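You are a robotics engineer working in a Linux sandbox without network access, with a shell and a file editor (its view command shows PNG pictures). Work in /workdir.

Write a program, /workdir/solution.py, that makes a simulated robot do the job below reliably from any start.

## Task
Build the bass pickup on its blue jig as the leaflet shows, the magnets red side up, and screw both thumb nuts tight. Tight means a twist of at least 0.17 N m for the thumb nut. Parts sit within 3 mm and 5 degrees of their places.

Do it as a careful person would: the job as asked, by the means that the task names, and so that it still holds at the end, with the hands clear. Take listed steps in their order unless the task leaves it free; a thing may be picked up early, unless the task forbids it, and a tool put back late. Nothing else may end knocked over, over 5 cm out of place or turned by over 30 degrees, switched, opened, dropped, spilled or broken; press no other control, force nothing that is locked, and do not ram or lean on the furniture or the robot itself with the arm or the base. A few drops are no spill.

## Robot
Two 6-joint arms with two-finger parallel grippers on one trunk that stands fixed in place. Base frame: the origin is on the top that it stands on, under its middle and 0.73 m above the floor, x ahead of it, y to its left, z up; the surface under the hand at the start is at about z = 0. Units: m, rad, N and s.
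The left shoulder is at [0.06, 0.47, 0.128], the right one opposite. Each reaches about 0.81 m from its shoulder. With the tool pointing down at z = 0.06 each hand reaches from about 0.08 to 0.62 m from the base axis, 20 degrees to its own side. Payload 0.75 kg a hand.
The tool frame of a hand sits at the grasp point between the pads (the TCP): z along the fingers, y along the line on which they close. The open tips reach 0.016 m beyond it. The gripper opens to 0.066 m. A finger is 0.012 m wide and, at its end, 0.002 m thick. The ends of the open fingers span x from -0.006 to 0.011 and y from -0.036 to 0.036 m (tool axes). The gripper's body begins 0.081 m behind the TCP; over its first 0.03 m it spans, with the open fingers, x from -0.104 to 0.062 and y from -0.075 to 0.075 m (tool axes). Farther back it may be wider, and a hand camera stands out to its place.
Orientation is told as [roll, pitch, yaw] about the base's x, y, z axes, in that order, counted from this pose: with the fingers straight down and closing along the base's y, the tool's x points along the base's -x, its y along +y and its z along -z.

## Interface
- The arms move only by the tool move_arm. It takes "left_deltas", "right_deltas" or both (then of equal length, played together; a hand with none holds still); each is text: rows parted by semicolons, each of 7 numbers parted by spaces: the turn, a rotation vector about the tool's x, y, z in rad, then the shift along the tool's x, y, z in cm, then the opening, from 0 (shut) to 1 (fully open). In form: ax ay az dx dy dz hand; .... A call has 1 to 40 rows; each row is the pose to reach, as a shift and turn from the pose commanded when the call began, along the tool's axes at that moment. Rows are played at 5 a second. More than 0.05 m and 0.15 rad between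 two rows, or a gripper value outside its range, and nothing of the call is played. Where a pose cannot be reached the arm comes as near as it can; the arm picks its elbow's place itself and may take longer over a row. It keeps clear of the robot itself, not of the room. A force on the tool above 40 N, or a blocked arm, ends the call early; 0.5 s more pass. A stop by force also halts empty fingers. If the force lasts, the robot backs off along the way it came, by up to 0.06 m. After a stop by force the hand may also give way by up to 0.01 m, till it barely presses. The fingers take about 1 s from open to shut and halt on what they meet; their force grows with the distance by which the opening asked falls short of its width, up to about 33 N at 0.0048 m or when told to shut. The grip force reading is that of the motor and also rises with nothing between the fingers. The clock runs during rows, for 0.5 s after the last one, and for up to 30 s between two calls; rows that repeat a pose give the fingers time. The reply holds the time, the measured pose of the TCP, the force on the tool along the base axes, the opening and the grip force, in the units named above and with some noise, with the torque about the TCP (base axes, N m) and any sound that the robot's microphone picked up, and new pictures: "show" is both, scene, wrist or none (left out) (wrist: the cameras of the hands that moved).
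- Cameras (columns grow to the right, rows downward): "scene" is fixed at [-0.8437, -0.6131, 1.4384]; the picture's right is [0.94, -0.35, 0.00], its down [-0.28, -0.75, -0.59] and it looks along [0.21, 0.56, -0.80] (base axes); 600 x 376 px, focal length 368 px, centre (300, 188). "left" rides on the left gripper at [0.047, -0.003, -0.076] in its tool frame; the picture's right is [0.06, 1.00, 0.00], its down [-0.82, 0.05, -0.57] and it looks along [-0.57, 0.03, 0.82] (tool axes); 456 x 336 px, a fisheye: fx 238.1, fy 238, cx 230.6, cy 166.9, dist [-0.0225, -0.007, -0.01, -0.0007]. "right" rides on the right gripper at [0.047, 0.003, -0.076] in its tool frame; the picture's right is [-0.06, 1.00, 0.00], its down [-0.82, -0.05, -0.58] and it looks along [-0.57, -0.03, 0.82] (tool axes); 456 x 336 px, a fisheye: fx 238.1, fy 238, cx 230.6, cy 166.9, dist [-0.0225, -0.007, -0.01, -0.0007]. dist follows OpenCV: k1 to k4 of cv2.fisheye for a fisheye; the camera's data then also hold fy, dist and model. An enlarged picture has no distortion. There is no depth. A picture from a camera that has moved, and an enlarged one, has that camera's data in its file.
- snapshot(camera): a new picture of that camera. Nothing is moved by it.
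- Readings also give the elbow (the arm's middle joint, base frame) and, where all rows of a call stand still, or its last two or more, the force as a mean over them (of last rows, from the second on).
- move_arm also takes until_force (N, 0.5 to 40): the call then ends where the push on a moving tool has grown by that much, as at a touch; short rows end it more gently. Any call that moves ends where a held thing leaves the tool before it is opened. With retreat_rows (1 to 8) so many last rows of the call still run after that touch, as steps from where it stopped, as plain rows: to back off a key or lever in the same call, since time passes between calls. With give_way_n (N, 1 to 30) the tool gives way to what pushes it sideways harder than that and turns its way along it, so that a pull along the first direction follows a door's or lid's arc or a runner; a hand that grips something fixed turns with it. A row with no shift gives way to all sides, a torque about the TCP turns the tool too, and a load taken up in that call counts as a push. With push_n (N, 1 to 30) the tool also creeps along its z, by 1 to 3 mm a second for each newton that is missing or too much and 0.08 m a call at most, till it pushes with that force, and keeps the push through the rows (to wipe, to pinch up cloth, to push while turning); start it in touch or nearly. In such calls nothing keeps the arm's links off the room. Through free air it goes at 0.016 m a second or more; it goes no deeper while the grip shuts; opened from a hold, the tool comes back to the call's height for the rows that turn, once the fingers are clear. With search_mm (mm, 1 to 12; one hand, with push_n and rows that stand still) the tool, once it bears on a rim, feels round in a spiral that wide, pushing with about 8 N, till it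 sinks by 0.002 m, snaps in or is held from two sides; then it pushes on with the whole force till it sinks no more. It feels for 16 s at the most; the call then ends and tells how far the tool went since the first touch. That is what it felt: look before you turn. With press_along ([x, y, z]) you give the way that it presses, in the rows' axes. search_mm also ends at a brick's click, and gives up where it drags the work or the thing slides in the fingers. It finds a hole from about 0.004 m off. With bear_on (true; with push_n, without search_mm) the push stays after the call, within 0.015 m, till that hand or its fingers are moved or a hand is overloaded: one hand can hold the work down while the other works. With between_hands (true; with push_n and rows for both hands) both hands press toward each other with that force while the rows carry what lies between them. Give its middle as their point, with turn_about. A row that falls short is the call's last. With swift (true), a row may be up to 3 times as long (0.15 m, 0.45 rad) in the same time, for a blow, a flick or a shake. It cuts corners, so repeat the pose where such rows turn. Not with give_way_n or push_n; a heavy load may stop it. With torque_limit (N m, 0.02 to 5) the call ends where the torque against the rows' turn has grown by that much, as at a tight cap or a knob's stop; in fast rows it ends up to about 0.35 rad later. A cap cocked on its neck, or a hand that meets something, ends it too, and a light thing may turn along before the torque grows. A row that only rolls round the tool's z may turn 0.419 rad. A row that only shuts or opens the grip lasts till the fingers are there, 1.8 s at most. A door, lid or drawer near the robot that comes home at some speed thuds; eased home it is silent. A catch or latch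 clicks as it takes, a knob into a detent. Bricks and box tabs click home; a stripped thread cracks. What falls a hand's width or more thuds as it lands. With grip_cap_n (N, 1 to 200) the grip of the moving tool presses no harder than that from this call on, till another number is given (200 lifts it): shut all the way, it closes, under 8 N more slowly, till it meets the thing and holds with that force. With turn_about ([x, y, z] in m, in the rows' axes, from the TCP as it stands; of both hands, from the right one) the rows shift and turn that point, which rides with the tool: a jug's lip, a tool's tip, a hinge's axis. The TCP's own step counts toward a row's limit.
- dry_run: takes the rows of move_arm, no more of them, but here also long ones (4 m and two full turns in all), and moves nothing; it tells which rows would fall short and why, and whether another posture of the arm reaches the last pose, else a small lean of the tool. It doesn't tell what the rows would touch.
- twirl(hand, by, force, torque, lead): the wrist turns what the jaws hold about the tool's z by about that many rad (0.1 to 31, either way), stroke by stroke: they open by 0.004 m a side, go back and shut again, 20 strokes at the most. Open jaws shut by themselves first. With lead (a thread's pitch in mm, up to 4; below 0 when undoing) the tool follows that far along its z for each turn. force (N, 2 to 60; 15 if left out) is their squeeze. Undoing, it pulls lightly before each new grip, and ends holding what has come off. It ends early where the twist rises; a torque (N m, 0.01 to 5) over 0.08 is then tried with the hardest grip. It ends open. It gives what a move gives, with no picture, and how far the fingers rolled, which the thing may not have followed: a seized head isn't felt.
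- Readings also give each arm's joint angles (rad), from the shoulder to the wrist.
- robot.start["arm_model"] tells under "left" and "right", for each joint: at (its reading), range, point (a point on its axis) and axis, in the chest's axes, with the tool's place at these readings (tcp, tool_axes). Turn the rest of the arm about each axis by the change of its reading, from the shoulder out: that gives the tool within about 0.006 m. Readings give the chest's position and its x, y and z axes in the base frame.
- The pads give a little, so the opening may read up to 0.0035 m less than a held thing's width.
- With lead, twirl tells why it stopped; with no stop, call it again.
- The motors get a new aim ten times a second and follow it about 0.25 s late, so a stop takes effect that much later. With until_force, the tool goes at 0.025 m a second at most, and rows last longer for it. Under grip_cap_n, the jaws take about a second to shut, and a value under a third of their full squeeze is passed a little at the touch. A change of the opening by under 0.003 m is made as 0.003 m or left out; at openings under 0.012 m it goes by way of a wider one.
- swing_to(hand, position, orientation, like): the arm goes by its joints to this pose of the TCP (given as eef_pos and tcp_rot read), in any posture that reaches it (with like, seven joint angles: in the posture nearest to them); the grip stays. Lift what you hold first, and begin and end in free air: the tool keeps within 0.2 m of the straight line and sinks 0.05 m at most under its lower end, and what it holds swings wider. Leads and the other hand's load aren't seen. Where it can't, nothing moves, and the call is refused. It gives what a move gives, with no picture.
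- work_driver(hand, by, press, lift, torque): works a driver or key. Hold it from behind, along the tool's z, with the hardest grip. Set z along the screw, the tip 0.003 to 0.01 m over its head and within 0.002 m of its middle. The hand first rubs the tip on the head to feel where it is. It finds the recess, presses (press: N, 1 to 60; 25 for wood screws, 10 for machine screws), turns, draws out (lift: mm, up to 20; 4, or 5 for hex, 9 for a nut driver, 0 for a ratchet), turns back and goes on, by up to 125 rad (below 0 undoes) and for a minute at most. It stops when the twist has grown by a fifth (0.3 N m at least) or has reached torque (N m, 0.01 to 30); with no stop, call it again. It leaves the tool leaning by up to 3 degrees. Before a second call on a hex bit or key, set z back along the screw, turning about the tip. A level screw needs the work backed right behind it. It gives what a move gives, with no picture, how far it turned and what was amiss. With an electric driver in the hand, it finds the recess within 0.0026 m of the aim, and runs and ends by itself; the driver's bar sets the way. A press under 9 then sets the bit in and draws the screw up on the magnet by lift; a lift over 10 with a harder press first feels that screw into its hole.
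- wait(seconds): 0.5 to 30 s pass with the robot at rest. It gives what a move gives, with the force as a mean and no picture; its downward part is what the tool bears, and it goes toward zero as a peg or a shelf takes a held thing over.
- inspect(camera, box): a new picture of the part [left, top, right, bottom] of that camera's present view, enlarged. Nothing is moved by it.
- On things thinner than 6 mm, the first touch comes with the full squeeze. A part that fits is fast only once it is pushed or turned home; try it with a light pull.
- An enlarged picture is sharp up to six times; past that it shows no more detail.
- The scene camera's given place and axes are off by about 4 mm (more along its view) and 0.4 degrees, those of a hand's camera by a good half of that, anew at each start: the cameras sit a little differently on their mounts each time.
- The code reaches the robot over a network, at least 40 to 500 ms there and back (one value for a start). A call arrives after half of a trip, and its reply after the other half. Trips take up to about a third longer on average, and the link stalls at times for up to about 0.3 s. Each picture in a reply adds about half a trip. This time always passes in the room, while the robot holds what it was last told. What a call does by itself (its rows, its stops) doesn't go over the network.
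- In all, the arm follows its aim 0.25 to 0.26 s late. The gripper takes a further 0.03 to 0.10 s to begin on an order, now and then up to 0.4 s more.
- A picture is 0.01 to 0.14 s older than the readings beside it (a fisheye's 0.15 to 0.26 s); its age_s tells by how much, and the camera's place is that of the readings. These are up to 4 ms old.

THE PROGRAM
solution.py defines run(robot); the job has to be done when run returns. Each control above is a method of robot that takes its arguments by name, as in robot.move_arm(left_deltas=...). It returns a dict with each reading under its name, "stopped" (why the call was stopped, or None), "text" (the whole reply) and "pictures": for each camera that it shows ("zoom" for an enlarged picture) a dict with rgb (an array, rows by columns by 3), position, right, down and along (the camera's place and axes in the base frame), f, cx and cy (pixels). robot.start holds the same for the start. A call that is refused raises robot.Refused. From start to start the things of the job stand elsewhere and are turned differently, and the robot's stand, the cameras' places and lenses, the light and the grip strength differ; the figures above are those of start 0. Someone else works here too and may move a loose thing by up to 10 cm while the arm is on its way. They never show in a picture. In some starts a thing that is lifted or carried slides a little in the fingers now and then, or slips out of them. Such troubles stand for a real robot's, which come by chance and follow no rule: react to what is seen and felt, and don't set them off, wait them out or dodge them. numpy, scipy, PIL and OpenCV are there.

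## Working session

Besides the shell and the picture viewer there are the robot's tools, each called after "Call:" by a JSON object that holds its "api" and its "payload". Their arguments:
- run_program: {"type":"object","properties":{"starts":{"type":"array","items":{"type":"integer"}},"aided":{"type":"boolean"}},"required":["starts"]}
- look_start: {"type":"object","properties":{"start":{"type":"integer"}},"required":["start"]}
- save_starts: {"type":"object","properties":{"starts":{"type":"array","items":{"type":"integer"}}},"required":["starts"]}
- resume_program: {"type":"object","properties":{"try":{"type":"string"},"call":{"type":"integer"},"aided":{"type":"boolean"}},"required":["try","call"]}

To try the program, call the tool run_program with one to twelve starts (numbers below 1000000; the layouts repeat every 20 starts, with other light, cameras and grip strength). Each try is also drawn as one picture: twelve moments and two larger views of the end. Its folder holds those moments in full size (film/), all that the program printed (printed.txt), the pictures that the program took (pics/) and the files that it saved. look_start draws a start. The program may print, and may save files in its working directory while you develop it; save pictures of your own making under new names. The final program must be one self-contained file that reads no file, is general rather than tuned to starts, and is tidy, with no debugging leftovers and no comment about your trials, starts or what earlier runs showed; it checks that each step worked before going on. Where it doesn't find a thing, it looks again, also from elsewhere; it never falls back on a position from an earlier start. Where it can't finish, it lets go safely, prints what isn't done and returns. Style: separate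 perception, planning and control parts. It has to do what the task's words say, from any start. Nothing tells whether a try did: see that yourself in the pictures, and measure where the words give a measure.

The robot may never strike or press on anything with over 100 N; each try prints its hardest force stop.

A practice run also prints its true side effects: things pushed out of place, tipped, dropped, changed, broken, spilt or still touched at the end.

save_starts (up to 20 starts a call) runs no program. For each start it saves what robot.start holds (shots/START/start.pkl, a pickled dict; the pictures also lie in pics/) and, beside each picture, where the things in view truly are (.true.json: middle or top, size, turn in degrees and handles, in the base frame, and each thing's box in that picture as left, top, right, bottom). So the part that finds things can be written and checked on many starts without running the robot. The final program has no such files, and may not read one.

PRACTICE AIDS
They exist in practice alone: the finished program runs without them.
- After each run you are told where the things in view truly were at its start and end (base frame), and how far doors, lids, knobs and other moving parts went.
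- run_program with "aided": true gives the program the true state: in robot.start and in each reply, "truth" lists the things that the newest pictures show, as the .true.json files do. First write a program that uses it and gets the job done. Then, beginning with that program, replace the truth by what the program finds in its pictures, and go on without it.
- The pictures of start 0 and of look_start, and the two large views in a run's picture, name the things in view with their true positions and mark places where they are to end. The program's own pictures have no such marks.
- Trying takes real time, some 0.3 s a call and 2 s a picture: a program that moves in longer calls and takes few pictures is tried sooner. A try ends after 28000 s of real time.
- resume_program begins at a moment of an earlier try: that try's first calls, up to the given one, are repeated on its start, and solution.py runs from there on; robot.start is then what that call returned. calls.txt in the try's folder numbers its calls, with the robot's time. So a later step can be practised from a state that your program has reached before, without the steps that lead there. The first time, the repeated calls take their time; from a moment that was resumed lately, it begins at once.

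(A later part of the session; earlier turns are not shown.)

```bash
cd /workdir; cat src/00_head* src/10_parts*
```

```text
"""Builds the bass pickup on its jig with two soft arms and their hand cameras.

The file has five parts: geometry, part models, perception, planning and control,
followed by the job itself. Poses are 4 x 4 matrices in the base frame, lengths in m.
"""
import itertools
import time
from dataclasses import dataclass, replace
from functools import cached_property, lru_cache, partial

import cv2
import numpy as np
from scipy.optimize import least_squares
from scipy.spatial import ConvexHull
from scipy.spatial.transform import Rotation

cv2.setNumThreads(1)

# ======================================================================================
# Geometry
# ======================================================================================

MM = 1e-3
DEG = np.pi / 180
UP = np.array([0.0, 0.0, 1.0])
TOOL_DOWN = np.diag([-1.0, 1.0, -1.0])


def pose(rotation=None, position=(0, 0, 0)):
    m = np.eye(4)
    if rotation is not None:
        m[:3, :3] = rotation
    m[:3, 3] = position
    return m


def shift(x=0.0, y=0.0, z=0.0):
    return pose(None, (x, y, z))


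def turn(rotvec):
    return pose(cv2.Rodrigues(np.array(rotvec, float))[0])


def rot_x(angle):
    return turn((angle, 0, 0))


def rot_y(angle):
    return turn((0, angle, 0))


def rot_z(angle):
    return turn((0, 0, angle))


def inverse(m):
    return pose(m[:3, :3].T, -m[:3, :3].T @ m[:3, 3])


def nudge(six):
    """The pose with this shift and rotation vector."""
    return pose(turn(six[3:6])[:3, :3], six[:3])


def rotvec_of(m):
    return Rotation.from_matrix(m[:3, :3]).as_rotvec()


def difference(a, b):
    """The shift and rotation vector that lead from a to b, along a's axes."""
    step = inverse(a) @ b
    return np.r_[step[:3, 3], rotvec_of(step)]


def carry(m, points):
    return np.asarray(points) @ m[:3, :3].T + m[:3, 3]


def unit(v):
    return v / (np.linalg.norm(v, axis=-1, keepdims=True) + 1e-12)


def heading(m):
    return np.arctan2(m[1, 0], m[0, 0])


def tilt(m):
    return np.arccos(np.clip(m[2, 2], -1, 1))


def wrap(angle):
    return (angle + np.pi) % (2 * np.pi) - np.pi


def level(m):
    """The upright pose with the same place and heading."""
    return shift(*m[:3, 3]) @ rot_z(heading(m))


def gap(a, b):
    return np.linalg.norm(a[:3, 3] - b[:3, 3])


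def raised(m, height):
    return shift(z=height) @ m



def angle_about(axis, a, b):
    """The turn about the axis that takes direction a to direction b."""
    return np.arctan2(axis @ np.cross(a, b), a @ b - (a @ axis) * (b @ axis))

# ======================================================================================
# Part models. A part's origin is the middle of its top face, x runs along its length.
# ======================================================================================

BOARD_TOP, HOLDER_TOP, JIG_TOP = 12 * MM, 20 * MM, 40 * MM
REST_HEIGHT = 8 * MM
STUD_X, STUD_TOP = 60 * MM, 27 * MM
POLE_X = np.array([-28.5, -9.5, 9.5, 28.5]) * MM
ROW_Y = 11.6 * MM
PEG_X = 39.5 * MM
SLOT_X = 19.5 * MM


def segment(a, b, contrast=0, rim=False, spacing=2 * MM):
    """Edge samples: point, tangent, contrast (1: the face on the left is the brighter one),
    and whether they show only as a rim against what lies behind the part."""
    a, b = np.array(a, float), np.array(b, float)
    count = max(3, round(np.linalg.norm(b - a) / spacing))
    share = (np.arange(count)[:, None] + 0.75) / (count + 0.5)
    return np.c_[a + share * (b - a), np.tile([*unit(b - a), contrast, rim], (count, 1))]


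def rectangle(half_x, half_y, z, x=0.0, hole=False, **kind):
    corners = [(x + sx * half_x, sy * half_y, z) for sx, sy in ((-1, -1), (1, -1), (1, 1), (-1, 1))]
    corners = corners[::-1] if hole else corners
    return np.vstack([segment(a, b, **kind) for a, b in zip(corners, corners[1:] + corners[:1])])


def uprights(half_x, half_y, top, bottom, **kind):
    return np.vstack([segment((sx * half_x, sy * half_y, top), (sx * half_x, sy * half_y, bottom), **kind)
                      for sx in (-1, 1) for sy in (-1, 1)])


def circle(x, y, z, radius, count=16, hole=False, contrast=0, rim=False):
    a = (np.arange(count) + 0.5) * 2 * np.pi / count
    way = -1 if hole else 1
    return np.c_[x + radius * np.cos(a), y + radius * np.sin(a), np.full(count, z),
                 -way * np.sin(a), way * np.cos(a), np.tile([0, contrast, rim], (count, 1))]


def block(half_x, half_y, top, bottom, x=0.0):
    """Corners of a box."""
    return np.array(list(itertools.product((x - half_x, x + half_x), (-half_y, half_y), (top, bottom))))


def drum(radius, top, bottom, x=0.0):
    """Corners of a prism that stands for a cylinder."""
    return np.vstack([circle(x, 0, z, radius)[:, :3] for z in (top, bottom)])


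def bounding_planes(corners):
    """Rows (normal, offset) with normal . p + offset <= 0 inside the corners' hull."""
    return np.unique(np.round(ConvexHull(corners).equations, 7), axis=0)


def moved_planes(m, planes):
    return planes @ inverse(m)


def blocked(points, eye, planes, margin):
    """Which points the convex body, grown by the margin, hides from the eye."""
    at_point = points @ planes[:, :3].T + planes[:, 3] - margin
    at_eye = planes[:, :3] @ eye + planes[:, 3] - margin
    with np.errstate(divide="ignore", invalid="ignore"):
        crossing = at_point / (at_point - at_eye)
    enter = np.where((at_point > 0) & (at_eye <= 0), crossing, 0.0).max(axis=1)
    leave = np.where((at_point <= 0) & (at_eye > 0), crossing, 1.0).min(axis=1)
    return (enter < leave) & ~((at_point > 0) & (at_eye > 0)).any(axis=1)


class Shape:
    """A thing as the cameras see it (edges, round flanks) and as fingers meet it (convex lumps).

    lies: the attitudes in which it is looked for; doubles: turns that leave it looking much the same;
    two_faced: it may go in either way up.
    """

    def __init__(self, name, edges, lumps, flanks=(), tone="colour", lies=(np.eye(4),), doubles=(),
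                 is_round=False, two_faced=False, middle=None):
        self.name = name
        self.edges = np.vstack(edges) if edges else None
        self.flanks = flanks
        self.lumps = lumps
        self.tone = tone
        self.lies, self.doubles, self.is_round, self.two_faced = lies, doubles, is_round, two_faced
        self.solids = [bounding_planes(lump) for lump in lumps]
        self.corners = np.vstack(lumps)
        self.middle = (self.corners.min(axis=0) + self.corners.max(axis=0)) / 2 if middle is None else np.array(middle)
        self.radius = np.linalg.norm(self.corners - self.middle, axis=1).max()

    def outline(self, eye):
        """The edges that can be seen from the eye, which is given in the part's frame."""
        edges = [self.edges]
        for x, radius, top, bottom in self.flanks:
            towards = eye[:2] - (x, 0)
            spread = np.arccos(min(1.0, radius / (np.linalg.norm(towards) + 1e-9)))
            if spread > 0.3:
                for side in (-1, 1):
                    a = np.arctan2(towards[1], towards[0]) + side * spread
                    px, py = x + radius * np.cos(a), radius * np.sin(a)
                    edges.append(segment((px, py, top), (px, py, bottom), spacing=1.2 * MM))
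        edges = np.vstack(edges)
        probes = edges[:, :3] + 3 * MM * edges[:, 7:] * unit(edges[:, :3] - eye)
        hidden = np.zeros(len(edges), bool)
        for planes in self.solids:
            hidden |= blocked(probes, eye, planes, -0.08 * MM)
        return edges[~hidden]

    def turned(self, m, rotation):
        """The pose m after a turn about the part's middle, in its own axes."""
        return m @ shift(*self.middle) @ rotation @ shift(*-self.middle)

    def lowest(self, m):
        return carry(m, self.corners)[:, 2].min()

    def highest(self, m):
        return carry(m, self.corners)[:, 2].max()

    def twins(self, m):
        """The poses that cannot be told from m."""
        spins = np.array([0, np.pi])
        if self.is_round:
            spins = np.arange(24) * 15 * DEG + (np.arctan2(m[2, 1], m[2, 0]) if abs(m[2, 2]) < 0.999 else 0)
        flips = rolls(0, 180) if self.two_faced else rolls(0)
        return np.array([self.turned(m, rot_z(spin) @ flip) for flip in flips for spin in spins])

    def squared(self, m, slack=5 * DEG):
        """The pose m, laid flat on a face if it nearly is."""
        up = m[2, :3]
        flat = np.sign(up) * (np.abs(up) == np.abs(up).max())
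        if self.is_round and not flat[2]:
            flat = unit(up * (1, 1, 0))
        if flat @ up < np.cos(slack):
            return m
        return self.turned(m, turn(np.cross(flat, up)))

    @cached_property
    def skin(self):
        """Points along the lumps' edges, for clearance checks."""
        points = [self.corners, self.middle[None]]
        for lump in self.lumps:
            pairs = {tuple(sorted(pair)) for face in ConvexHull(lump).simplices for pair in itertools.combinations(face, 2)}
            for a, b in pairs:
                points.append(np.linspace(lump[a], lump[b], 2 + int(np.linalg.norm(lump[a] - lump[b]) / (4 * MM))))
        points = np.vstack(points)
        return points[np.unique(np.round(points / (2 * MM)), axis=0, return_index=True)[1]]


@dataclass(eq=False)
class Thing:
    shape: Shape
    pose: np.ndarray

    @property
    def middle(self):
        return carry(self.pose, self.shape.middle)


def clearance(a, b):
    """About the gap between two things; below zero where they overlap."""
    apart = np.linalg.norm(a.middle - b.middle) - a.shape.radius - b.shape.radius
    if apart > 15 * MM:
        return apart
    relative = inverse(b.pose) @ a.pose
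    return min((points @ planes[:, :3].T + planes[:, 3]).max(axis=1).min()
               for points, solids in ((carry(relative, a.shape.skin), b.shape.solids),
                                      (carry(inverse(relative), b.shape.skin), a.shape.solids))
               for planes in solids)


def rolls(*degrees):
    return [rot_x(angle * DEG) for angle in degrees]


def ear(side):
    """Edges of one of the cover's ears."""
    corners = np.array([(46.9 * side, -10, -13.5), (70 * side, -10, -13.5), (70 * side, 10, -13.5), (46.9 * side, 10, -13.5)])
    return np.vstack([segment(a, b) for a, b in zip(corners * MM, corners[1:] * MM)]
                     + [circle(side * STUD_X, 0, -13.5 * MM, 3.6 * MM, 12, True)])


JIG = Shape(
    "jig",
    [rectangle(85.1 * MM, 45.1 * MM, z * MM, contrast=1, rim=True, spacing=3 * MM) for z in (-2.8, -21.8)]
    + [circle(x, 0, 24.3 * MM, 3.1 * MM, 10, contrast=-1, rim=True) for x in (-STUD_X, STUD_X)],
    [np.vstack([block(85.1 * MM, 45.1 * MM, -2.8 * MM, -21.8 * MM), block(81.6 * MM, 41.6 * MM, 0, 0)])]
    + [drum(3 * MM, STUD_TOP, 0, x) for x in (-STUD_X, STUD_X)],
    [(x, 3.1 * MM, 23 * MM, 14 * MM) for x in (-STUD_X, STUD_X)], tone="blue", middle=(0, 0, 0))

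HOLDER = Shape(
    "wooden holder",
    [rectangle(87.5 * MM, 42 * MM, 0, spacing=3 * MM)]
    + [circle(x * MM, y * MM, 0, 5.25 * MM, 16, True, 1) for x in (-67.5, -22.5, 22.5, 67.5) for y in (-25, 25)],
    [block(87.5 * MM, 42 * MM, 0, -8 * MM)])

PLATE = Shape(
    "baseplate",
    [rectangle(70 * MM, 25 * MM, 0, spacing=3 * MM)] + [circle(x, 0, 0, 3.35 * MM, 14, True) for x in (-STUD_X, STUD_X)],
    [block(70 * MM, 25 * MM, 0, -1.4 * MM)], two_faced=True)

FRAME = Shape(
    "spacer frame",
    [rectangle(70 * MM, 25 * MM, 0, contrast=1, spacing=3 * MM)]
    + [circle(x, y, 0, 5.1 * MM, 16, True, 1) for x in POLE_X for y in (-ROW_Y, ROW_Y)]
    + [circle(x, y, 0, 2.2 * MM, 8, True, 1) for x in (-PEG_X, PEG_X) for y in (-ROW_Y, ROW_Y)]
    + [circle(x, 0, 0, 3.25 * MM, 12, True, 1) for x in (-STUD_X, STUD_X)]
    + [rectangle(17.35 * MM, 4.35 * MM, 0, x, True, contrast=1) for x in (-SLOT_X, SLOT_X)],
    [block(70 * MM, 25 * MM, 0, -8 * MM)], two_faced=True)

MAGNET = Shape(
    "bar magnet",
    [rectangle(16.35 * MM, 3.35 * MM, 0, contrast=1, spacing=1.2 * MM)]
    + [rectangle(16.85 * MM, 3.85 * MM, z, rim=True) for z in (-0.2 * MM, -7.8 * MM)],
    [block(16.85 * MM, 3.85 * MM, 0, -7.8 * MM)], doubles=rolls(90, 180, 270))

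COIL = Shape(
    "wound coil",
    [rectangle(44 * MM, 11 * MM, z * MM, spacing=3 * MM) for z in (0, -14)]
    + [rectangle(44 * MM, 11 * MM, z * MM, spacing=6 * MM) for z in (-1.5, -12.5)]
    + [rectangle(41.5 * MM, 10 * MM, z * MM, spacing=6 * MM) for z in (-1.5, -12.5)]
    + [uprights(41.5 * MM, 10 * MM, -1.5 * MM, -12.5 * MM)]
    + [circle(x, 0, z, 5.05 * MM, 16, True) for x in POLE_X for z in (0, -14 * MM)]
    + [circle(x, 0, z * MM, r * MM, 10) for x in (-PEG_X, PEG_X) for z, r in ((-17.1, 1.9), (-14.1, 1.95))],
    [block(41.5 * MM, 10 * MM, -1.5 * MM, -12.5 * MM)]
    + [block(44 * MM, 11 * MM, z * MM, (z - 1.5) * MM) for z in (0, -12.5)]
    + [drum(1.9 * MM, -14 * MM, -17.9 * MM, x) for x in (-PEG_X, PEG_X)],
    [(x, 1.9 * MM, -14.3 * MM, -17 * MM) for x in (-PEG_X, PEG_X)],
    lies=rolls(0, 20, -20, 40, -40, 90), doubles=rolls(180), middle=(0, 0, -7 * MM))

POLE = Shape(
    "pole piece",
    [circle(0, 0, z * MM, r * MM, 20) for z, r in ((0, 3.73), (-1.05, 4.72), (-23.95, 4.72), (-25, 3.73))],
    [np.vstack([drum(3.73 * MM, 0, -25 * MM), drum(4.72 * MM, -1.05 * MM, -23.95 * MM)])],
    [(0, 4.72 * MM, -1.5 * MM, -23.5 * MM)], lies=rolls(0, 90), is_round=True, two_faced=True)

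COVER = Shape(
    "pickup cover",
    [rectangle(46.9 * MM, 25.4 * MM, z, spacing=3 * MM) for z in (0, -16 * MM)]
    + [circle(x, y, 0, 5.5 * MM, 16, True) for x in POLE_X for y in (-ROW_Y, ROW_Y)] + [ear(-1), ear(1)],
    [block(46.9 * MM, 25.4 * MM, 0, -16 * MM), block(70 * MM, 10 * MM, -13.5 * MM, -16 * MM)])

NUT = Shape(
    "thumb nut",
    [circle(0, 0, z * MM, 11.8 * MM, 30) for z in (-0.3, -9.5)]
    + [circle(0, 0, z * MM, 3.3 * MM, 16, True) for z in (0, -26)] + [circle(0, 0, -25.7 * MM, 6 * MM, 20)],
    [drum(11.8 * MM, 0, -9.5 * MM), drum(6 * MM, -9.5 * MM, -26 * MM)],
    [(0, 11.8 * MM, -1 * MM, -9 * MM), (0, 6 * MM, -11 * MM, -25 * MM)], lies=rolls(0, 70, 90, 180), is_round=True)

HAND = Shape("hand", [], [block(83 * MM, 75 * MM, -81 * MM, -115 * MM, -21 * MM),
                          block(21 * MM, 25 * MM, -62 * MM, -81 * MM, 50 * MM)])

FINGERTIP = np.array([3.55, 0, 16.0]) * MM      # midway between the fingers' ends, in the tool frame


def finger_corner(width, side, near, outer, back):
    """A corner of a wedge finger's cross-section, so far back from its end."""
    x = 5.0 * MM + 0.19 * back if near else -5.0 * MM - 0.355 * back
    y = width / 2 - 0.1 * MM + 0.1 * back + outer * (1.7 * MM + 0.375 * back)
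    return FINGERTIP + (x, side * y, -back)


def fingers(width):
    """Both fingers at this opening, in the tool frame."""
    return finger_pair(round(width, 4))


@lru_cache(maxsize=512)
def finger_pair(width):
    edges, lumps = [], []
    for side in (-1, 1):
        corner = partial(finger_corner, width, side)
        edges += [segment(corner(1, 0, 0), corner(0, 0, 0), spacing=0.8 * MM),
                  segment(corner(1, 0, 0), corner(1, 1, 0)),
                  segment(corner(0, 0, 0), corner(0, 0, 35 * MM), spacing=1.2 * MM),
                  segment(corner(1, 1, 0), corner(1, 1, 25 * MM), spacing=1.2 * MM)]
        lumps.append(np.array([corner(*c) for c in itertools.product((0, 1), (0, 1), (0, 75 * MM))]))
    return Shape("fingers", edges, lumps)


@dataclass(eq=False)
class Seat:
    """A part's place on the jig, and how it gets there.

    entry: how high above its place it first meets its guide; catch: how far it has to be in
    before it may be let go; guide: the seat of the part that guides it, or None for the jig;
    thread: how much of the way it has to be screwed.
    """
    shape: Shape
    offset: np.ndarray
    entry: float
    catch: float
    guide: "Seat" = None
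    thread: float = 0.0


def leaflet_order():
    plate = Seat(PLATE, shift(z=1.4 * MM), STUD_TOP, 18 * MM)
    frame = Seat(FRAME, shift(z=10.5 * MM), STUD_TOP - 2.5 * MM, 18 * MM)
    magnets = [Seat(MAGNET, shift(x, 0, 10.5 * MM), 8 * MM, 2.5 * MM, frame) for x in (-SLOT_X, SLOT_X)]
    coils = [Seat(COIL, shift(0, y, 24.5 * MM), 4 * MM, 0.5 * MM, frame) for y in (ROW_Y, -ROW_Y)]
    poles = [Seat(POLE, coil.offset @ shift(x, 0, 3 * MM), 22 * MM, 8 * MM, coil) for x in POLE_X for coil in coils]
    cover = Seat(COVER, shift(z=26.5 * MM), STUD_TOP - 10.5 * MM, 15 * MM)
    nuts = [Seat(NUT, shift(x, 0, 39 * MM), STUD_TOP - 13 * MM, 0, thread=5.5 * MM) for x in (-STUD_X, STUD_X)]
    return [plate, frame, *magnets, *coils, *poles, cover, *nuts]


SEATS = leaflet_order()
```

```bash
cd /workdir; cat src/40_plan*
```

```text
# ======================================================================================
# Planning
# ======================================================================================

STANDOFF = 30 * MM      # how far the hand stays back from a part to look at it
LIFT = 20 * MM          # how far a part rises straight before the arm swings
HOVER = 9 * MM          # how high a part is held over its guide for the first look
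LET_GO = 5 * MM         # by how much the fingers open to let go


class Bench:
    """What stands where: the jig, other fixed things, loose parts and parts already built in."""

    def __init__(self):
        self.jig = None
        self.fixed, self.loose, self.built = [], [], []
        self.free_spots = []

    def stack(self, jig=None, but=()):
        """The jig and the parts on it, but for those in the given seats (None: the jig)."""
        jig = self.jig if jig is None else jig
        return [Thing(JIG, jig) if seat is None else Thing(seat.shape, jig @ seat.offset)
                for seat in [None] + self.built if seat not in but and jig is not None]

    def things(self, but=None):
        return self.stack() + self.fixed + [thing for thing in self.loose if thing is not but]

    def ground(self, points):
        """Height of the board or table under the points; beside the board, other things may lie."""
        along, back, _ = carry(inverse(self.jig), points).T
        return np.where(np.abs(along) > 0.40, 0.07, np.where(back > -0.151, BOARD_TOP, 0.0))

    def headroom(self, thing):
        """The gap to the ground, the leaflet's stand behind the jig and the robot's trunk."""
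        points = carry(thing.pose, thing.shape.skin)
        if self.jig is None:
            return points[:, 2].min() - JIG_TOP
        along, back, _ = carry(inverse(self.jig), points).T
        leaflet = np.maximum(0.85 * (0.19 + 0.63 * (points[:, 2] - BOARD_TOP) - back), np.abs(along) - 0.22)
        return min((points[:, 2] - self.ground(points)).min(), leaflet.min(), points[:, 0].min() - 0.03)

    def elbowroom(self, thing, but=None):
        return min([clearance(thing, other) for other in self.things(but)], default=1.0)

    def room(self, thing, but=None):
        return min(self.headroom(thing), self.elbowroom(thing, but))

    def grounded(self, shape, m):
        """The pose m, standing on the ground if it is within the cameras' error of it."""
        corners = carry(m, shape.corners)
        height = (corners[:, 2] - self.ground(corners)).min()
        return raised(m, -height) if -4 * MM < height < 3 * MM else m

    def lift_for(self, part):
        """How far a part has to rise to be free of what it touches."""
        tops = [other.shape.highest(other.pose) for other in self.things(part) if clearance(part, other) < 3 * MM]
        return max([LIFT] + [top + 5 * MM - part.shape.lowest(part.pose) for top in tops])

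    def safe_height(self):
        return max([thing.shape.highest(thing.pose) for thing in self.things()], default=0.1) + 15 * MM


@dataclass(eq=False)
class Grasp:
    """The tool's pose in a part's frame, and the part's width between the fingers."""
    tool: np.ndarray
    width: float
    cost: float


def pinches(across, width, point, reach, cost=0.0, offset=FINGERTIP[0], leans=range(0, 360, 9)):
    """Grasps whose fingers reach past a point in a part (all in mm). They close along the part's y axis,
    turned about its x axis by the angle across."""
    closing, down = carry(rot_x(across * DEG), [(0, 1, 0), (0, 0, -1)])
    grasps = []
    for sign, lean in itertools.product((1, -1), leans):
        along = carry(turn(closing * lean * DEG), down)
        axes = np.c_[np.cross(sign * closing, along), sign * closing, along]
        tool = pose(axes, np.array(point) * MM) @ shift(-offset, 0, reach * MM - FINGERTIP[2])
        grasps.append(Grasp(tool, width * MM, cost))
    return grasps


ASLANT = range(-45, 46, 9)
GRASPS = {
    PLATE: pinches(0, 50, (0, 0, 0), 3.5, leans=ASLANT) + pinches(0, 50, (0, 0, 0), 1, 2, leans=ASLANT),
    FRAME: pinches(0, 50, (0, 0, -4), 2.5, leans=ASLANT) + pinches(0, 50, (0, 0, -3), 1, 1, leans=ASLANT),
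    MAGNET: (pinches(0, 8, (0, 0, -2), 2.2, leans=ASLANT)
             + pinches(0, 8, (10, 0, -4), 1.5, 1) + pinches(90, 8, (10, 0, -4), 1.5, 1)),
    COIL: (pinches(0, 22, (0, 0, -6), 4, leans=ASLANT) + pinches(0, 22, (0, 0, -0.75), 1.9, 1, leans=(0, -9, 9))
           + pinches(0, 22, (27, 0, -7), 4, 1.5) + pinches(90, 14, (19, 0, -7), 3, 1.5)
           + pinches(0, 22, (0, 0, -7), 4, 1.5, leans=range(153, 208, 9))
           + pinches(90, 14, (0, 5, -7), 3, 2, leans=range(153, 208, 9)) + pinches(90, 14, (0, -5, -7), 3, 2, leans=ASLANT)
           + [grasp for across in (33, -33, 42, -42) for grasp in pinches(across, 26, (0, 0, -7), 3, 4, leans=ASLANT)]),
    POLE: pinches(0, 9.5, (0, 0, -4.5), 3.5, leans=ASLANT) + pinches(0, 9.5, (0, 0, -6), 1.8, 1, leans=range(-90, 91, 6)),
    COVER: pinches(0, 50.8, (0, 0, -6), 5, leans=ASLANT),
    NUT: pinches(0, 23.6, (0, 0, -4.75), 3.25, 0.3) + pinches(0, 23.6, (0, 0, -4.75), 3.25, 0, 0, (0,))[:1],
}
TWIRLING_GRASP = GRASPS[NUT][-1]


@dataclass
class Stance:
    """A part's pose when it is taken or let go, the fingers' opening there, and how far it then sinks."""
    cost: float
    pose: np.ndarray
    opening: float
    drop: float = 0.0


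@dataclass
class Move:
    """A way to carry a part: to a seat, or (without one) to a spot where it can be taken anew."""
    cost: float
    linkage: Linkage
    grasp: Grasp
    pick: Stance
    place: Stance
    seat: Seat = None


def awkwardness(linkage, tools):
    """A cost for leaning the hand and stretching the arm, for each of the tool poses."""
    lean = np.arccos(np.clip(-tools[:, 2, 2], -1, 1))
    wrists = tools[:, :3, 3] - (linkage.hand + LIFT) * tools[:, :3, 2] - linkage.shoulder
    stretch = np.linalg.norm(wrists, axis=1) / (linkage.upper + linkage.fore)
    swing = np.abs(np.arctan2(wrists[:, 1], wrists[:, 0]))
    cost = (lean / 0.5) ** 2 + (tools[:, 2, 1] / 0.4) ** 2 + (np.maximum(stretch - 0.95, 0) / 0.04) ** 2
    return np.where((lean < 64 * DEG) & (stretch < 1) & (swing < linkage.MOST_SWING + 0.08), cost, np.inf)


def turns_needed(shape, m):
    """How many quarter turns between the fingers it takes to bring a part upright."""
    along, _, up = m[2, :3]
    if (abs(up) if shape.two_faced else up) > 0.7:
        return 0
    return 1 if (up > -0.7 if shape.is_round else abs(along) > 0.7) else 2


def next_lies(shape, m):
    """The attitudes to put a part down in, on its way to upright."""
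    if turns_needed(shape, m) < 2:
        return rolls(0)
    return rolls(90) if shape.is_round else [rot_y(np.pi / 2), rot_y(-np.pi / 2)]


class Planner:
    """Chooses the arm, the grasp and the postures for each move."""

    THINKING_TIME = 12.0

    def __init__(self, bench, linkages):
        self.bench, self.linkages = bench, linkages
        self.random = np.random.default_rng(0)
        self.unrest = 0.0       # grows with failures, so that other ways get tried
        self.deadline = 0.0

    def plan(self, part, seat):
        """The part's move to its seat; failing that, to a spot where it is nearer to upright, or just has more room."""
        self.deadline = time.process_time() + self.THINKING_TIME
        return (self._to_seat(part, part.pose, seat)
                or self._to_spot(part, seat, next_lies(part.shape, part.pose))
                or self._to_spot(part, seat, [pose(part.pose[:3, :3])]))

    def _cheapest(self, bounds, evaluate, patience):
        """Evaluates options in the order of their least possible cost, till no better one is likely."""
        outcomes = []
        for index in np.argsort(bounds):
            least = min((outcome.cost for outcome in outcomes), default=np.inf)
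            if bounds[index] >= least - 0.05 or len(outcomes) == patience or time.process_time() > self.deadline:
                break
            outcomes += filter(None, [evaluate(index, bounds[index])])
        return min(outcomes, key=lambda outcome: outcome.cost, default=None)

    def _to_seat(self, part, m, seat, patience=5):
        grasps = [TWIRLING_GRASP] if part.shape is NUT else GRASPS[part.shape]
        goals = seat.shape.twins(self.bench.jig @ seat.offset)
        move = self._best_move(part, m, grasps, goals, 0.0, partial(self._over_seat, part, seat), patience)
        return move and replace(move, seat=seat)

    def _to_spot(self, part, seat, lies):
        shape, spots = part.shape, self.bench.free_spots
        spots = [spot for spot in spots if self.bench.elbowroom(Thing(POLE, shift(*spot, 37 * MM)), part) > 18 * MM]

        def stands(places, attitudes):
            return np.array([self._standing(shape, spot, yaw, lie)
                             for spot in places for yaw in np.arange(12) * 30 * DEG for lie in attitudes])

        def has_sequel(m):
            if turns_needed(shape, m) == 0:
                return self._to_seat(part, m, seat, 1)
            goals = stands([carry(m, shape.middle)[:2]], next_lies(shape, m))
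            return self._best_move(part, m, GRASPS[shape], goals, 0.0, partial(self._over_spot, part, lambda m: True), 1)

        if not spots:
            return None
        goals = stands(spots, lies)
        costs = 4 * np.linalg.norm(goals[:, :2, 3] - carry(self.bench.jig, (0, -0.08, 0))[:2], axis=1)
        return self._best_move(part, part.pose, GRASPS[shape], goals, costs, partial(self._over_spot, part, has_sequel), 1)

    def _standing(self, shape, spot, yaw, lie):
        m = shift(*spot) @ rot_z(yaw) @ lie @ shift(*-shape.middle)
        return raised(m, BOARD_TOP - shape.lowest(m))

    def _best_move(self, part, m, grasps, goals, goal_costs, over_goal, patience):
        starts = part.shape.twins(m)
        ways = [(linkage, grasp, self._stirred(awkwardness(linkage, starts @ grasp.tool)),
                 self._stirred(awkwardness(linkage, goals @ grasp.tool) + goal_costs))
                for linkage in self.linkages for grasp in grasps]

        def evaluate(index, bound):
            linkage, grasp, picks, places = ways[index]
            pick = self._cheapest(picks, lambda k, cost: self._over_part(part, linkage, grasp, starts[k], cost), 2 * patience)
            place = pick and self._cheapest(places, lambda k, cost: over_goal(linkage, grasp, goals[k], cost), patience)
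            return place and Move(bound - picks.min() - places.min() + pick.cost + place.cost, linkage, grasp, pick, place)

        bounds = np.array([grasp.cost + picks.min() + places.min() for _, grasp, picks, places in ways])
        return self._cheapest(self._stirred(bounds), evaluate, patience)

    def _stirred(self, costs):
        return costs + self.random.uniform(0, 0.02 + self.unrest, len(costs))

    def _reaches(self, linkage, tool, rise, part=None):
        """Whether the hand can be at this pose, draw back from it and rise from it, with some play."""
        for m in (tool @ shift(z=-STANDOFF - 5 * MM), raised(tool, rise + 5 * MM), tool):
            q = linkage.joints_for(m)
            if q is None or (np.abs(q - linkage.limits.mean(axis=1)) > np.ptp(linkage.limits, axis=1) / 2 - linkage.PLAY).any():
                return False
        return self.bench.room(Thing(HAND, tool), part) > 8 * MM

    def _finger_room(self, tool, widths, part=None):
        return min(self.bench.elbowroom(Thing(fingers(width), tool), part) for width in widths)

    def _over_part(self, part, linkage, grasp, m, cost):
        tool = m @ grasp.tool
        if self.bench.headroom(Thing(fingers(grasp.width + 8 * MM), tool)) < 0.2 * MM:
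            return None
        if not self._reaches(linkage, tool, LIFT, part):
            return None
        stances = []
        for margin in (7 * MM, 4.5 * MM, 2.5 * MM):
            opening = grasp.width + 2 * margin
            room = self._finger_room(tool, (grasp.width, opening), part)
            if room > 0.5 * MM:
                stances.append(Stance(cost + (7 * MM - margin) / (5 * MM) + max(0, 4 * MM - room) / (2 * MM), m, opening))
            if room > 4 * MM:
                break
        return min(stances, key=lambda stance: stance.cost, default=None)

    def _over_seat(self, part, seat, linkage, grasp, m, cost):
        tool = m @ grasp.tool
        if not self._reaches(linkage, tool, seat.entry + HOVER, part):
            return None
        drop = 0.0
        while drop <= seat.entry - seat.catch:
            lack = 0.5 * MM - self._finger_room(raised(tool, drop), (grasp.width, grasp.width + LET_GO), part)
            if lack <= 0:
                wide = grasp.width + 2.4 * LET_GO
                roomy = self._finger_room(raised(tool, drop), [wide], part) > 0.4 * MM
                return Stance(cost + 0.5 * drop / seat.entry, m, wide if roomy else grasp.width + LET_GO, drop)
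            drop += max(lack, 0.2 * MM)
        return None

    def _over_spot(self, part, has_sequel, linkage, grasp, m, cost):
        tool, opening = m @ grasp.tool, grasp.width + 2 * LET_GO
        hand, there = Thing(fingers(opening), tool), Thing(part.shape, m)
        fits = (self.bench.headroom(hand) > 0.5 * MM and self.bench.elbowroom(there, part) > 12 * MM
                and self._reaches(linkage, tool, LIFT, part) and self.bench.elbowroom(hand, part) > 5 * MM)
        return Stance(cost, m, opening) if fits and has_sequel(m) else None

    def viewpoint(self, linkage, target, distance, yaw, pitch=0.0, row=130):
        """A posture that shows the target on this row of the picture; the hand leans if it has to."""
        slope = (row - 167) / 238
        axes = rot_z(yaw) @ rot_y(pitch) @ pose(TOOL_DOWN)
        tool = shift(*-carry(axes @ linkage.true_mount(), distance * np.array([0, np.sin(slope), np.cos(slope)]))) @ axes
        inward = unit((linkage.shoulder - target) * (1, 1, 0))
        for lean, way in itertools.product(np.arange(0, 0.7, 0.12), (inward, (1, 0, 0), -inward)):
            m = shift(*target) @ turn(lean * np.cross(UP, way)) @ tool
            q = linkage.joints_for(m)
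            if q is not None and min(self.bench.room(Thing(shape, m)) for shape in (HAND, fingers(0.066))) > 12 * MM:
                return q
        return None

    def route(self, linkage, start, end, load=None):
        """Postures from start to end that keep the hand and its load above everything."""
        bodies = [Thing(HAND, np.eye(4)), Thing(fingers(0.066 if load is None else 0.05), np.eye(4))] + [load] * bool(load)
        height = self.bench.safe_height()

        def lack(q):
            placed = [Thing(body.shape, linkage.true_tool(q) @ body.pose) for body in bodies]
            return max(height - min(thing.shape.lowest(thing.pose) for thing in placed), 10 * MM - self.bench.headroom(placed[0]))

        def lifted(q):
            for _ in range(4):
                missing = min(lack(q), 0.08)
                if missing < 2 * MM:
                    break
                upright = linkage.joints_for(raised(linkage.true_tool(q), missing))
                q = q - np.eye(6)[1] * missing / 0.5 if upright is None else upright
            return q

        if np.abs(end - start).max() < 0.08:
            return [end]
        count = 2 + int(np.abs(end - start).max() / 0.25)
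        return [lifted(q) for q in np.linspace(lifted(start), lifted(end), count)] + [end]
```

```bash
cd /workdir; cat src/50_arm* src/30_kin*
```

```text
# ======================================================================================
# Control
# ======================================================================================

class Arm:
    """Moves one soft arm to true poses, working against the friction in its joints.

    A joint comes to rest anywhere in a band around its aim, and slips by some millirad once it
    is pulled beyond that band. So each move leads the joints by their friction.
    """

    LAG = np.array([6.0, 11.5, 7.0, 2.5, 2.5, 4.0]) * 1e-3          # how far a moving joint trails, rad
    LEAST_SLIP = np.array([1.5, 2.0, 2.0, 2.5, 2.5, 2.5]) * 1e-3    # the shortest step that it makes
    SCATTER = np.array([1.2, 1.5, 1.5, 1.2, 1.4, 1.5]) * 1e-3       # by how much a step goes astray
    MOST_BIAS = 0.06
    SHOULDER = np.eye(6)[1]
    FULL_WIDTH = 0.066

    def __init__(self, robot, side):
        self.robot, self.side = robot, side
        self.linkage = Linkage(robot.start, side)
        self.lens = Lens(robot.start["pictures"][side])
        self.opening = 1.0
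        self.read(robot.start)
        self.rebase()

    def read(self, reply):
        """Joins the coarse angle readings with the fine position reading."""
        side = self.side
        rotation = Rotation.from_euler("xyz", reply[side + "_tcp_rot"]).as_matrix() @ TOOL_DOWN
        rough = np.array(reply[side + "_joint angles"])[Linkage.JOINTS]
        m, jacobian = self.linkage.forward(rough)
        miss = np.r_[reply[side + "_eef_pos"] - m[:3, 3], rotvec_of(pose(rotation) @ inverse(m))]
        weighted = jacobian.T * np.repeat([225.0, 1.0], 3)
        self.q = rough + np.linalg.solve(weighted @ jacobian + np.eye(6), weighted @ miss)
        self.width = reply[side + "_gripper_width"]
        self.reply = reply

    @property
    def tool(self):
        return self.linkage.true_tool(self.q)

    def photograph(self, box=None):
        """A picture from the hand camera, enlarged to the box if one is given."""
        if box is None:
            picture = self.robot.snapshot(camera=self.side)["pictures"][self.side]
        else:
            picture = self.robot.inspect(camera=self.side, box=[int(edge) for edge in box])["pictures"]["zoom"]
        return View(picture, self.linkage, self.q.copy(), self.width)

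    def look_at(self, points, margin):
        """An enlarged picture of these points and a margin around them."""
        seen = carry(inverse(self.linkage.true_camera(self.q)), points)
        pixels = self.lens.pixels(seen)
        half = np.maximum(np.ptp(pixels, axis=0) / 2 + margin * self.lens.focal / np.linalg.norm(seen, axis=1).mean(), 30)
        middle = np.clip((pixels.min(axis=0) + pixels.max(axis=0)) / 2, 0, self.lens.size)
        return self.photograph(np.r_[np.maximum(middle - half, 0), np.minimum(middle + half, self.lens.size)])

    def _command_for(self, q):
        return self.linkage.forward(q - self.linkage.droop(q) - self.bias)[0]

    def rebase(self):
        """Takes the present posture for the one commanded."""
        self.bias = np.zeros(6)
        self.aim = self.q.copy()
        self.sent = self._command_for(self.q)

    def play(self, path, width=None, free=False, **options):
        """Sends joint postures as rows; tells whether they were played to the end.

        free: the arm touches nothing, so that where it ends shows how the motors' aim has drifted.
        """
        if width is not None:
            self.opening = float(np.clip(width / self.FULL_WIDTH, 0, 1))
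        before = expected = self.q
        lead_in = int(np.abs(path[0] - self.aim).max() / 0.15 + gap(self.sent, self._command_for(path[0])) / 0.045)
        path = list(np.linspace(self.aim, path[0], lead_in + 2)[1:-1]) + list(path)
        for q in path:
            expected = np.clip(expected, q - self.LAG, q + self.LAG)
        while len(path):
            turned = np.abs(np.array(path[:40]) - self.aim)[:, [0, 3, 4, 5]].sum(axis=1)
            count = max(1, int(np.argmax(np.r_[turned > 2.8, True])))
            part, path = path[:count], path[count:]
            if not self._send([difference(self.sent, self._command_for(q)) for q in part], part[-1], options):
                return False
        if free:
            self._learn_drift(self.q - before, expected - before)
        return True

    def _send(self, steps, aim, options):
        rows = "; ".join(" ".join("%.5f" % v for v in (*step[3:], *step[:3] * 100, self.opening)) for step in steps)
        self.read(self.robot.move_arm(**{self.side + "_deltas": rows}, **options))
        if self.reply["stopped"] or any("out of reach" in key for key in self.reply):
            say("   STOP", str(self.reply["stopped"]).replace("; the commanded pose is now the measured one", "").replace("stopped in ", ""), [k for k in self.reply if "reach" in k])  # dev
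            self.rebase()
            return False
        self.aim, self.sent = np.array(aim), self.sent @ nudge(steps[-1])
        return True

    def _learn_drift(self, moved, expected):
        surprise = moved - expected
        pulled, slipped = np.abs(expected) > 1e-3, np.abs(moved) > np.maximum(1.3e-3, 0.3 * np.minimum(np.abs(expected), 0.01))
        drift = 0.6 * surprise * (pulled | slipped) + np.sign(surprise) * (1e-3 * (pulled > slipped) + 0.5 * self.LAG * (slipped > pulled))
        drift = np.clip(self.bias + drift, -self.MOST_BIAS, self.MOST_BIAS) - self.bias
        self.bias += drift
        self.aim += drift

    def _spaced(self, postures, step):
        """Postures along the given ones, at most a step apart, easing in and out."""
        dense = np.vstack([np.linspace(a, b, 8, endpoint=False) for a, b in zip(postures, postures[1:])] + [postures[-1]])
        tools = [self.linkage.forward(q)[0] for q in dense]
        effort = np.cumsum([0] + [max(gap(a, b) / step, np.linalg.norm(difference(a, b)[3:]) / 0.12, 1e-9)
                                  for a, b in zip(tools, tools[1:])])
        count = int(np.ceil(effort[-1])) + 1
        pace = np.minimum(1.0, 0.5 * np.minimum(np.arange(count) + 1, count - np.arange(count)))
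        marks = np.cumsum(pace) / pace.sum() * effort[-1]
        return [np.array([np.interp(mark, effort, dense[:, j]) for j in range(6)]) for mark in marks]

    def follow(self, postures, step, width=None, **options):
        """Goes through the postures, leading each joint by its friction."""
        path = self._spaced([self.q] + list(postures), step)
        way, led = np.zeros(6), []
        for before, q in zip([self.q] + path, path):
            way = np.where(np.abs(q - before) > 3e-4, np.sign(q - before), way)
            led.append(q + way * self.LAG)
        return self.play(led + [led[-1], path[-1]], width, **options)

    def straight(self, target, step=0.012, width=None, **options):
        """Takes the tool along a straight line to the target."""
        start = self.tool
        swing = difference(start, target)[3:]
        postures = [self.linkage.joints_for(pose((start @ turn(share * swing))[:3, :3], place))
                    for count in [2 + int(gap(start, target) / 0.02)]
                    for share, place in zip(np.linspace(0, 1, count), np.linspace(start[:3, 3], target[:3, 3], count))][1:]
        return all(q is not None for q in postures) and self.follow(postures, step, width, **options)

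    def settle(self, target, point, aside, height, yaw=0.012, rounds=8):
        """Nudges joints till a point that rides with the tool is within the tolerances of its place."""
        tolerances = np.array([aside, aside, height, 0.018, 0.018, yaw])
        for remaining in range(rounds, -1, -1):
            tool = self.tool
            miss = np.r_[carry(target, point) - carry(tool, point), rotvec_of(target @ inverse(tool))] / tolerances
            there = np.hypot(*miss[:2]) < 1 and (np.abs(miss[2:]) < (1, 1.5, 1.5, 1)).all()
            if there or not remaining:
                break
            slopes = self.linkage.forward(self.q)[1]
            slopes[:3] += np.cross(slopes[3:].T, tool[:3, :3] @ point).T
            need = self._best_slip(slopes / tolerances[:, None], miss)
            before, way = self.q.copy(), np.sign(need)
            if not self.play([before + need + way * self.LAG] * 3 + [before + need], free=True):
                return False
            SLIPS.append((need, self.bias.copy(), self.q - before))  # dev
        say("   settle", rounds - remaining, there, miss * tolerances * 1e3)  # dev
        return there

    def _best_slip(self, slopes, wanted):
        """Steps for the few joints that make good the most of a miss, given that each step goes astray."""
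        def option(joints):
            steps = np.zeros(6)
            steps[joints] = np.linalg.lstsq(slopes[:, joints], wanted, rcond=1e-3)[0]
            steps = np.sign(steps) * np.maximum(np.abs(steps), self.LEAST_SLIP)
            return np.sum((slopes @ steps - wanted) ** 2) + np.sum((slopes * self.SCATTER)[:, joints] ** 2), steps

        subsets = (list(joints) for size in range(1, 7) for joints in itertools.combinations(range(6), size))
        return min(map(option, subsets), key=lambda pair: pair[0])[1]

    def shoulder_turn(self, height):
        """The turn of the shoulder alone that raises the tool by this height."""
        return self.SHOULDER * height / self.linkage.forward(self.q)[1][2, 1]

    def dip(self, depth):
        """Lowers the tool a little by the shoulder alone, which leaves the other joints where they stick."""
        start, step = self.q.copy(), self.shoulder_turn(-depth)
        lead = self.SHOULDER * self.LAG * np.sign(step)
        return self.play([start + lead + share * step for share in (0.2, 0.4, 0.6, 0.8, 1, 1)] + [start + step])

    def feel_in(self, down, radius, push):
        """Lets the arm bear down and feel round for the hole, then eases it."""
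        along = [float(v) for v in down @ self.tool[:3, :3]]
        unstopped = self.play([self.aim] * 2, push_n=push, search_mm=radius / MM, press_along=along)
        say("   felt", [np.array(v) * 1e3 for k, v in self.reply.items() if "first touch" in k], np.array(self.reply[self.side + "_ft_force"]), self.width * 1e3)  # dev
        if unstopped:
            self.ease()

    def ease(self):
        """Ends a push that has stayed after its call, by sending the arm to where it is."""
        self.rebase()
        angles = Rotation.from_matrix(self.sent[:3, :3] @ TOOL_DOWN).as_euler("xyz")
        try:
            self.read(self.robot.swing_to(hand=self.side, position=self.sent[:3, 3].tolist(), orientation=angles.tolist(),
                                          like=list(self.reply[self.side + "_joint angles"])))
            say("   eased", (self.q - self.aim) * 1e3, self.reply["stopped"])  # dev
        except self.robot.Refused as refusal:
            say("   REFUSED", str(refusal))  # dev
            self.play([self.q + self.shoulder_turn(12 * MM)] * 2)
            self.rebase()

    def relax(self, width):
        """Stops pressing on whatever holds the arm up, and opens the fingers."""
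        self.play([self.q] * 2)
        self.grip(width)

    def roll(self, angle, step, **options):
        """Turns the hand alone about the fingers' axis, at most to its joint's end; tells whether nothing stopped it."""
        aim, sign = self.aim.copy(), self.linkage.signs[5]
        aim[5] = np.clip(aim[5] + sign * angle, *self.linkage.limits[5] + (0.1, -0.1))
        angle = sign * (aim[5] - self.aim[5])
        return self._send(np.linspace(0, angle, 2 + int(abs(angle) / step))[1:, None] * np.eye(6)[5], aim, options)

    def swivel(self, centre, angle, **options):
        """Turns the hand about the upright through a point; tells whether nothing stopped it."""
        postures = [self.linkage.joints_for(shift(*centre) @ rot_z(part) @ shift(*-centre) @ self.tool)
                    for part in np.linspace(0, angle, 5)[1:]]
        return any(q is None for q in postures) or self.follow(postures, 5 * MM, **options)

    def met_torque(self):
        return "torque" in (self.reply["stopped"] or "")

    def grip(self, width):
        """Opens or shuts the fingers with the arm at rest."""
        self.play([self.aim] * 2, width)

    def holds(self, width):
        return width - 4.5 * MM < self.width < width + 2 * MM


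class Crew:
    """Both arms. Only one at a time works over the bench; the other waits at its side."""

    def __init__(self, robot):
        self.arms = {arm.linkage: arm for arm in (Arm(robot, "left"), Arm(robot, "right"))}
        self.bench = Bench()
        self.planner = Planner(self.bench, list(self.arms))
        self.out = set(self.arms.values())

    def arm_for(self, place):
        return min(self.arms.values(), key=lambda arm: np.linalg.norm(arm.linkage.shoulder - place))

    def park(self, arm):
        if arm in self.out:
            rest = shift(*arm.linkage.shoulder[:2] * (1, 0.85) + (0.24, 0), 0.2) @ pose(TOOL_DOWN)
            self._go(arm, arm.linkage.joints_for(rest), arm.FULL_WIDTH, None)
            self.out.remove(arm)

    def travel(self, arm, q, width=None, load=None):
        """Takes the arm to a posture, over everything that stands about."""
        for other in self.out - {arm}:
            self.park(other)
        self.out.add(arm)
        return q is not None and self._go(arm, q, width, load)

    def _go(self, arm, q, width, load):
        route = self.planner.route(arm.linkage, arm.q, q, load)
        if width is not None and width > arm.width + 3 * MM and len(route) > 1 and arm.tool[2, 3] < self.bench.safe_height():
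            arm.follow(route[:1], 0.035)
            route = route[1:]
        return arm.follow(route, 0.035, width, free=True)


# ======================================================================================
# The arms' geometry and its calibration
# ======================================================================================

class Linkage:
    """An arm's joints, and how its true pose differs from what the motors read."""

    JOINTS = [0, 1, 3, 4, 5, 6]
    MOST_SWING, MOST_FOLD = 1.32, 2.42      # farther than this, shoulder and elbow near the trunk
    PLAY = np.array([0.015, 0.03, 0.03, 0.1, 0.05, 0.15])       # kept in hand for corrections, rad
    # Joint offsets, camera shift, camera turn, and sag of shoulder, elbow and wrist.
    EXPECTED = np.r_[np.zeros(12), 0.2, 0.25, 0.0]
    SPREAD = np.r_[[0.025] * 5, 0.05, [0.003] * 3, [0.005] * 3, 0.3, 0.3, 0.4]

    def __init__(self, start, side):
        model = start["arm_model"][side]
        chest = pose(np.array(start["chest axes"]).T, start["chest position"])
        self.zero = np.array(model["at"])[self.JOINTS]
        self.limits = np.array(model["range"])[self.JOINTS] + (0.06, -0.06)
        self.limits[[0, 2], 1] = self.MOST_SWING, self.MOST_FOLD
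        self.points = carry(chest, np.array(model["point"])[self.JOINTS])
        self.axes = unit(np.array(model["axis"])[self.JOINTS] @ chest[:3, :3].T)
        axes = Rotation.from_matrix(np.array(model["tool_axes"]).T).as_matrix()
        self.tool = chest @ pose(axes, model["tcp"])
        self.shoulder, elbow, wrist = self.points[[1, 2, 4]]
        self.upper, self.fore, self.hand = np.linalg.norm(np.diff([self.shoulder, elbow, wrist, self.tool[:3, 3]], axis=0), axis=1)
        self.signs = np.sign([self.axes[0] @ UP, 1, 1, self.axes[3] @ (wrist - elbow), 1, self.axes[5] @ self.tool[:3, 2]])
        self.origin = self.zero - self.signs * self._angles(self.tool)
        self.mount = inverse(self.tool) @ camera_pose(start["pictures"][side])
        self.errors = self.EXPECTED.copy()

    def forward(self, q):
        """The tool's pose and the Jacobian at these joint angles."""
        m, points, axes = np.eye(4), np.empty((6, 3)), np.empty((6, 3))
        for j in range(6):
            points[j], axes[j] = carry(m, self.points[j]), m[:3, :3] @ self.axes[j]
            step = turn(self.axes[j] * (q[j] - self.zero[j]))
            step[:3, 3] = self.points[j] - step[:3, :3] @ self.points[j]
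            m = m @ step
        m = m @ self.tool
        return m, np.vstack([np.cross(axes, m[:3, 3] - points).T, axes.T])

    def stretch(self, tool):
        """The share of its full length that the arm needs for this pose."""
        return np.linalg.norm(tool[:3, 3] - self.hand * tool[:3, 2] - self.shoulder) / (self.upper + self.fore)

    def _angles(self, tool):
        """The elbow-up solution, as plain angles between the links."""
        x, y, z = tool[:3, 3] - self.hand * tool[:3, 2] - self.shoulder
        azimuth, span = np.arctan2(y, x), np.linalg.norm((x, y, z))
        fold = np.arccos(np.clip((span ** 2 - self.upper ** 2 - self.fore ** 2) / (2 * self.upper * self.fore), -1, 1))
        slant = np.arccos(z / span) - np.arctan2(self.fore * np.sin(fold), self.upper + self.fore * np.cos(fold))
        out = np.array([np.cos(azimuth), np.sin(azimuth), 0])
        forearm = np.sin(slant + fold) * out + np.cos(slant + fold) * UP
        hinge = unit(np.cross(forearm, tool[:3, 2]))
        return np.array([azimuth, slant, fold, angle_about(forearm, np.cross(UP, out), hinge),
                         angle_about(hinge, forearm, tool[:3, 2]), angle_about(tool[:3, 2], hinge, tool[:3, 1])])

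    def joints_for(self, target):
        """The readings at which the tool truly has this pose, or None if it is out of range."""
        if self.stretch(target) > 0.993:
            return None
        q = wrap(self.origin + self.signs * self._angles(target))
        q = q - self.bend(q - self.errors[:6], self.errors)
        inside = (q > self.limits[:, 0]).all() and (q < self.limits[:, 1]).all()
        return q if inside and q[2] > self.origin[2] + 0.15 and q[4] > 0.25 else None

    def droop(self, q):
        """How far the arm's weight pulls each motor off its aim."""
        m, jacobian = self.forward(q)
        hand, wrist = (-jacobian[2] - np.cross(jacobian[3:].T, -back * m[:3, 2])[:, 2] for back in (0.13, 0.2))
        return hand * (0, 0.019, 0.046, 0.1, 0.07, 0) + np.eye(6)[1] * 0.036 * (wrist[1] - wrist[2])

    def bend(self, q, errors):
        """True joint angles less read ones."""
        return errors[:6] + np.r_[0, errors[12:14], errors[14], errors[14], 0] * self.droop(q)

    def true_tool(self, q, errors=None):
        errors = self.errors if errors is None else errors
        return self.forward(q + self.bend(q, errors))[0]

    def true_mount(self, errors=None):
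        errors = self.errors if errors is None else errors
        return nudge(errors[6:12]) @ self.mount

    def true_camera(self, q):
        return self.true_tool(q) @ self.true_mount()
```

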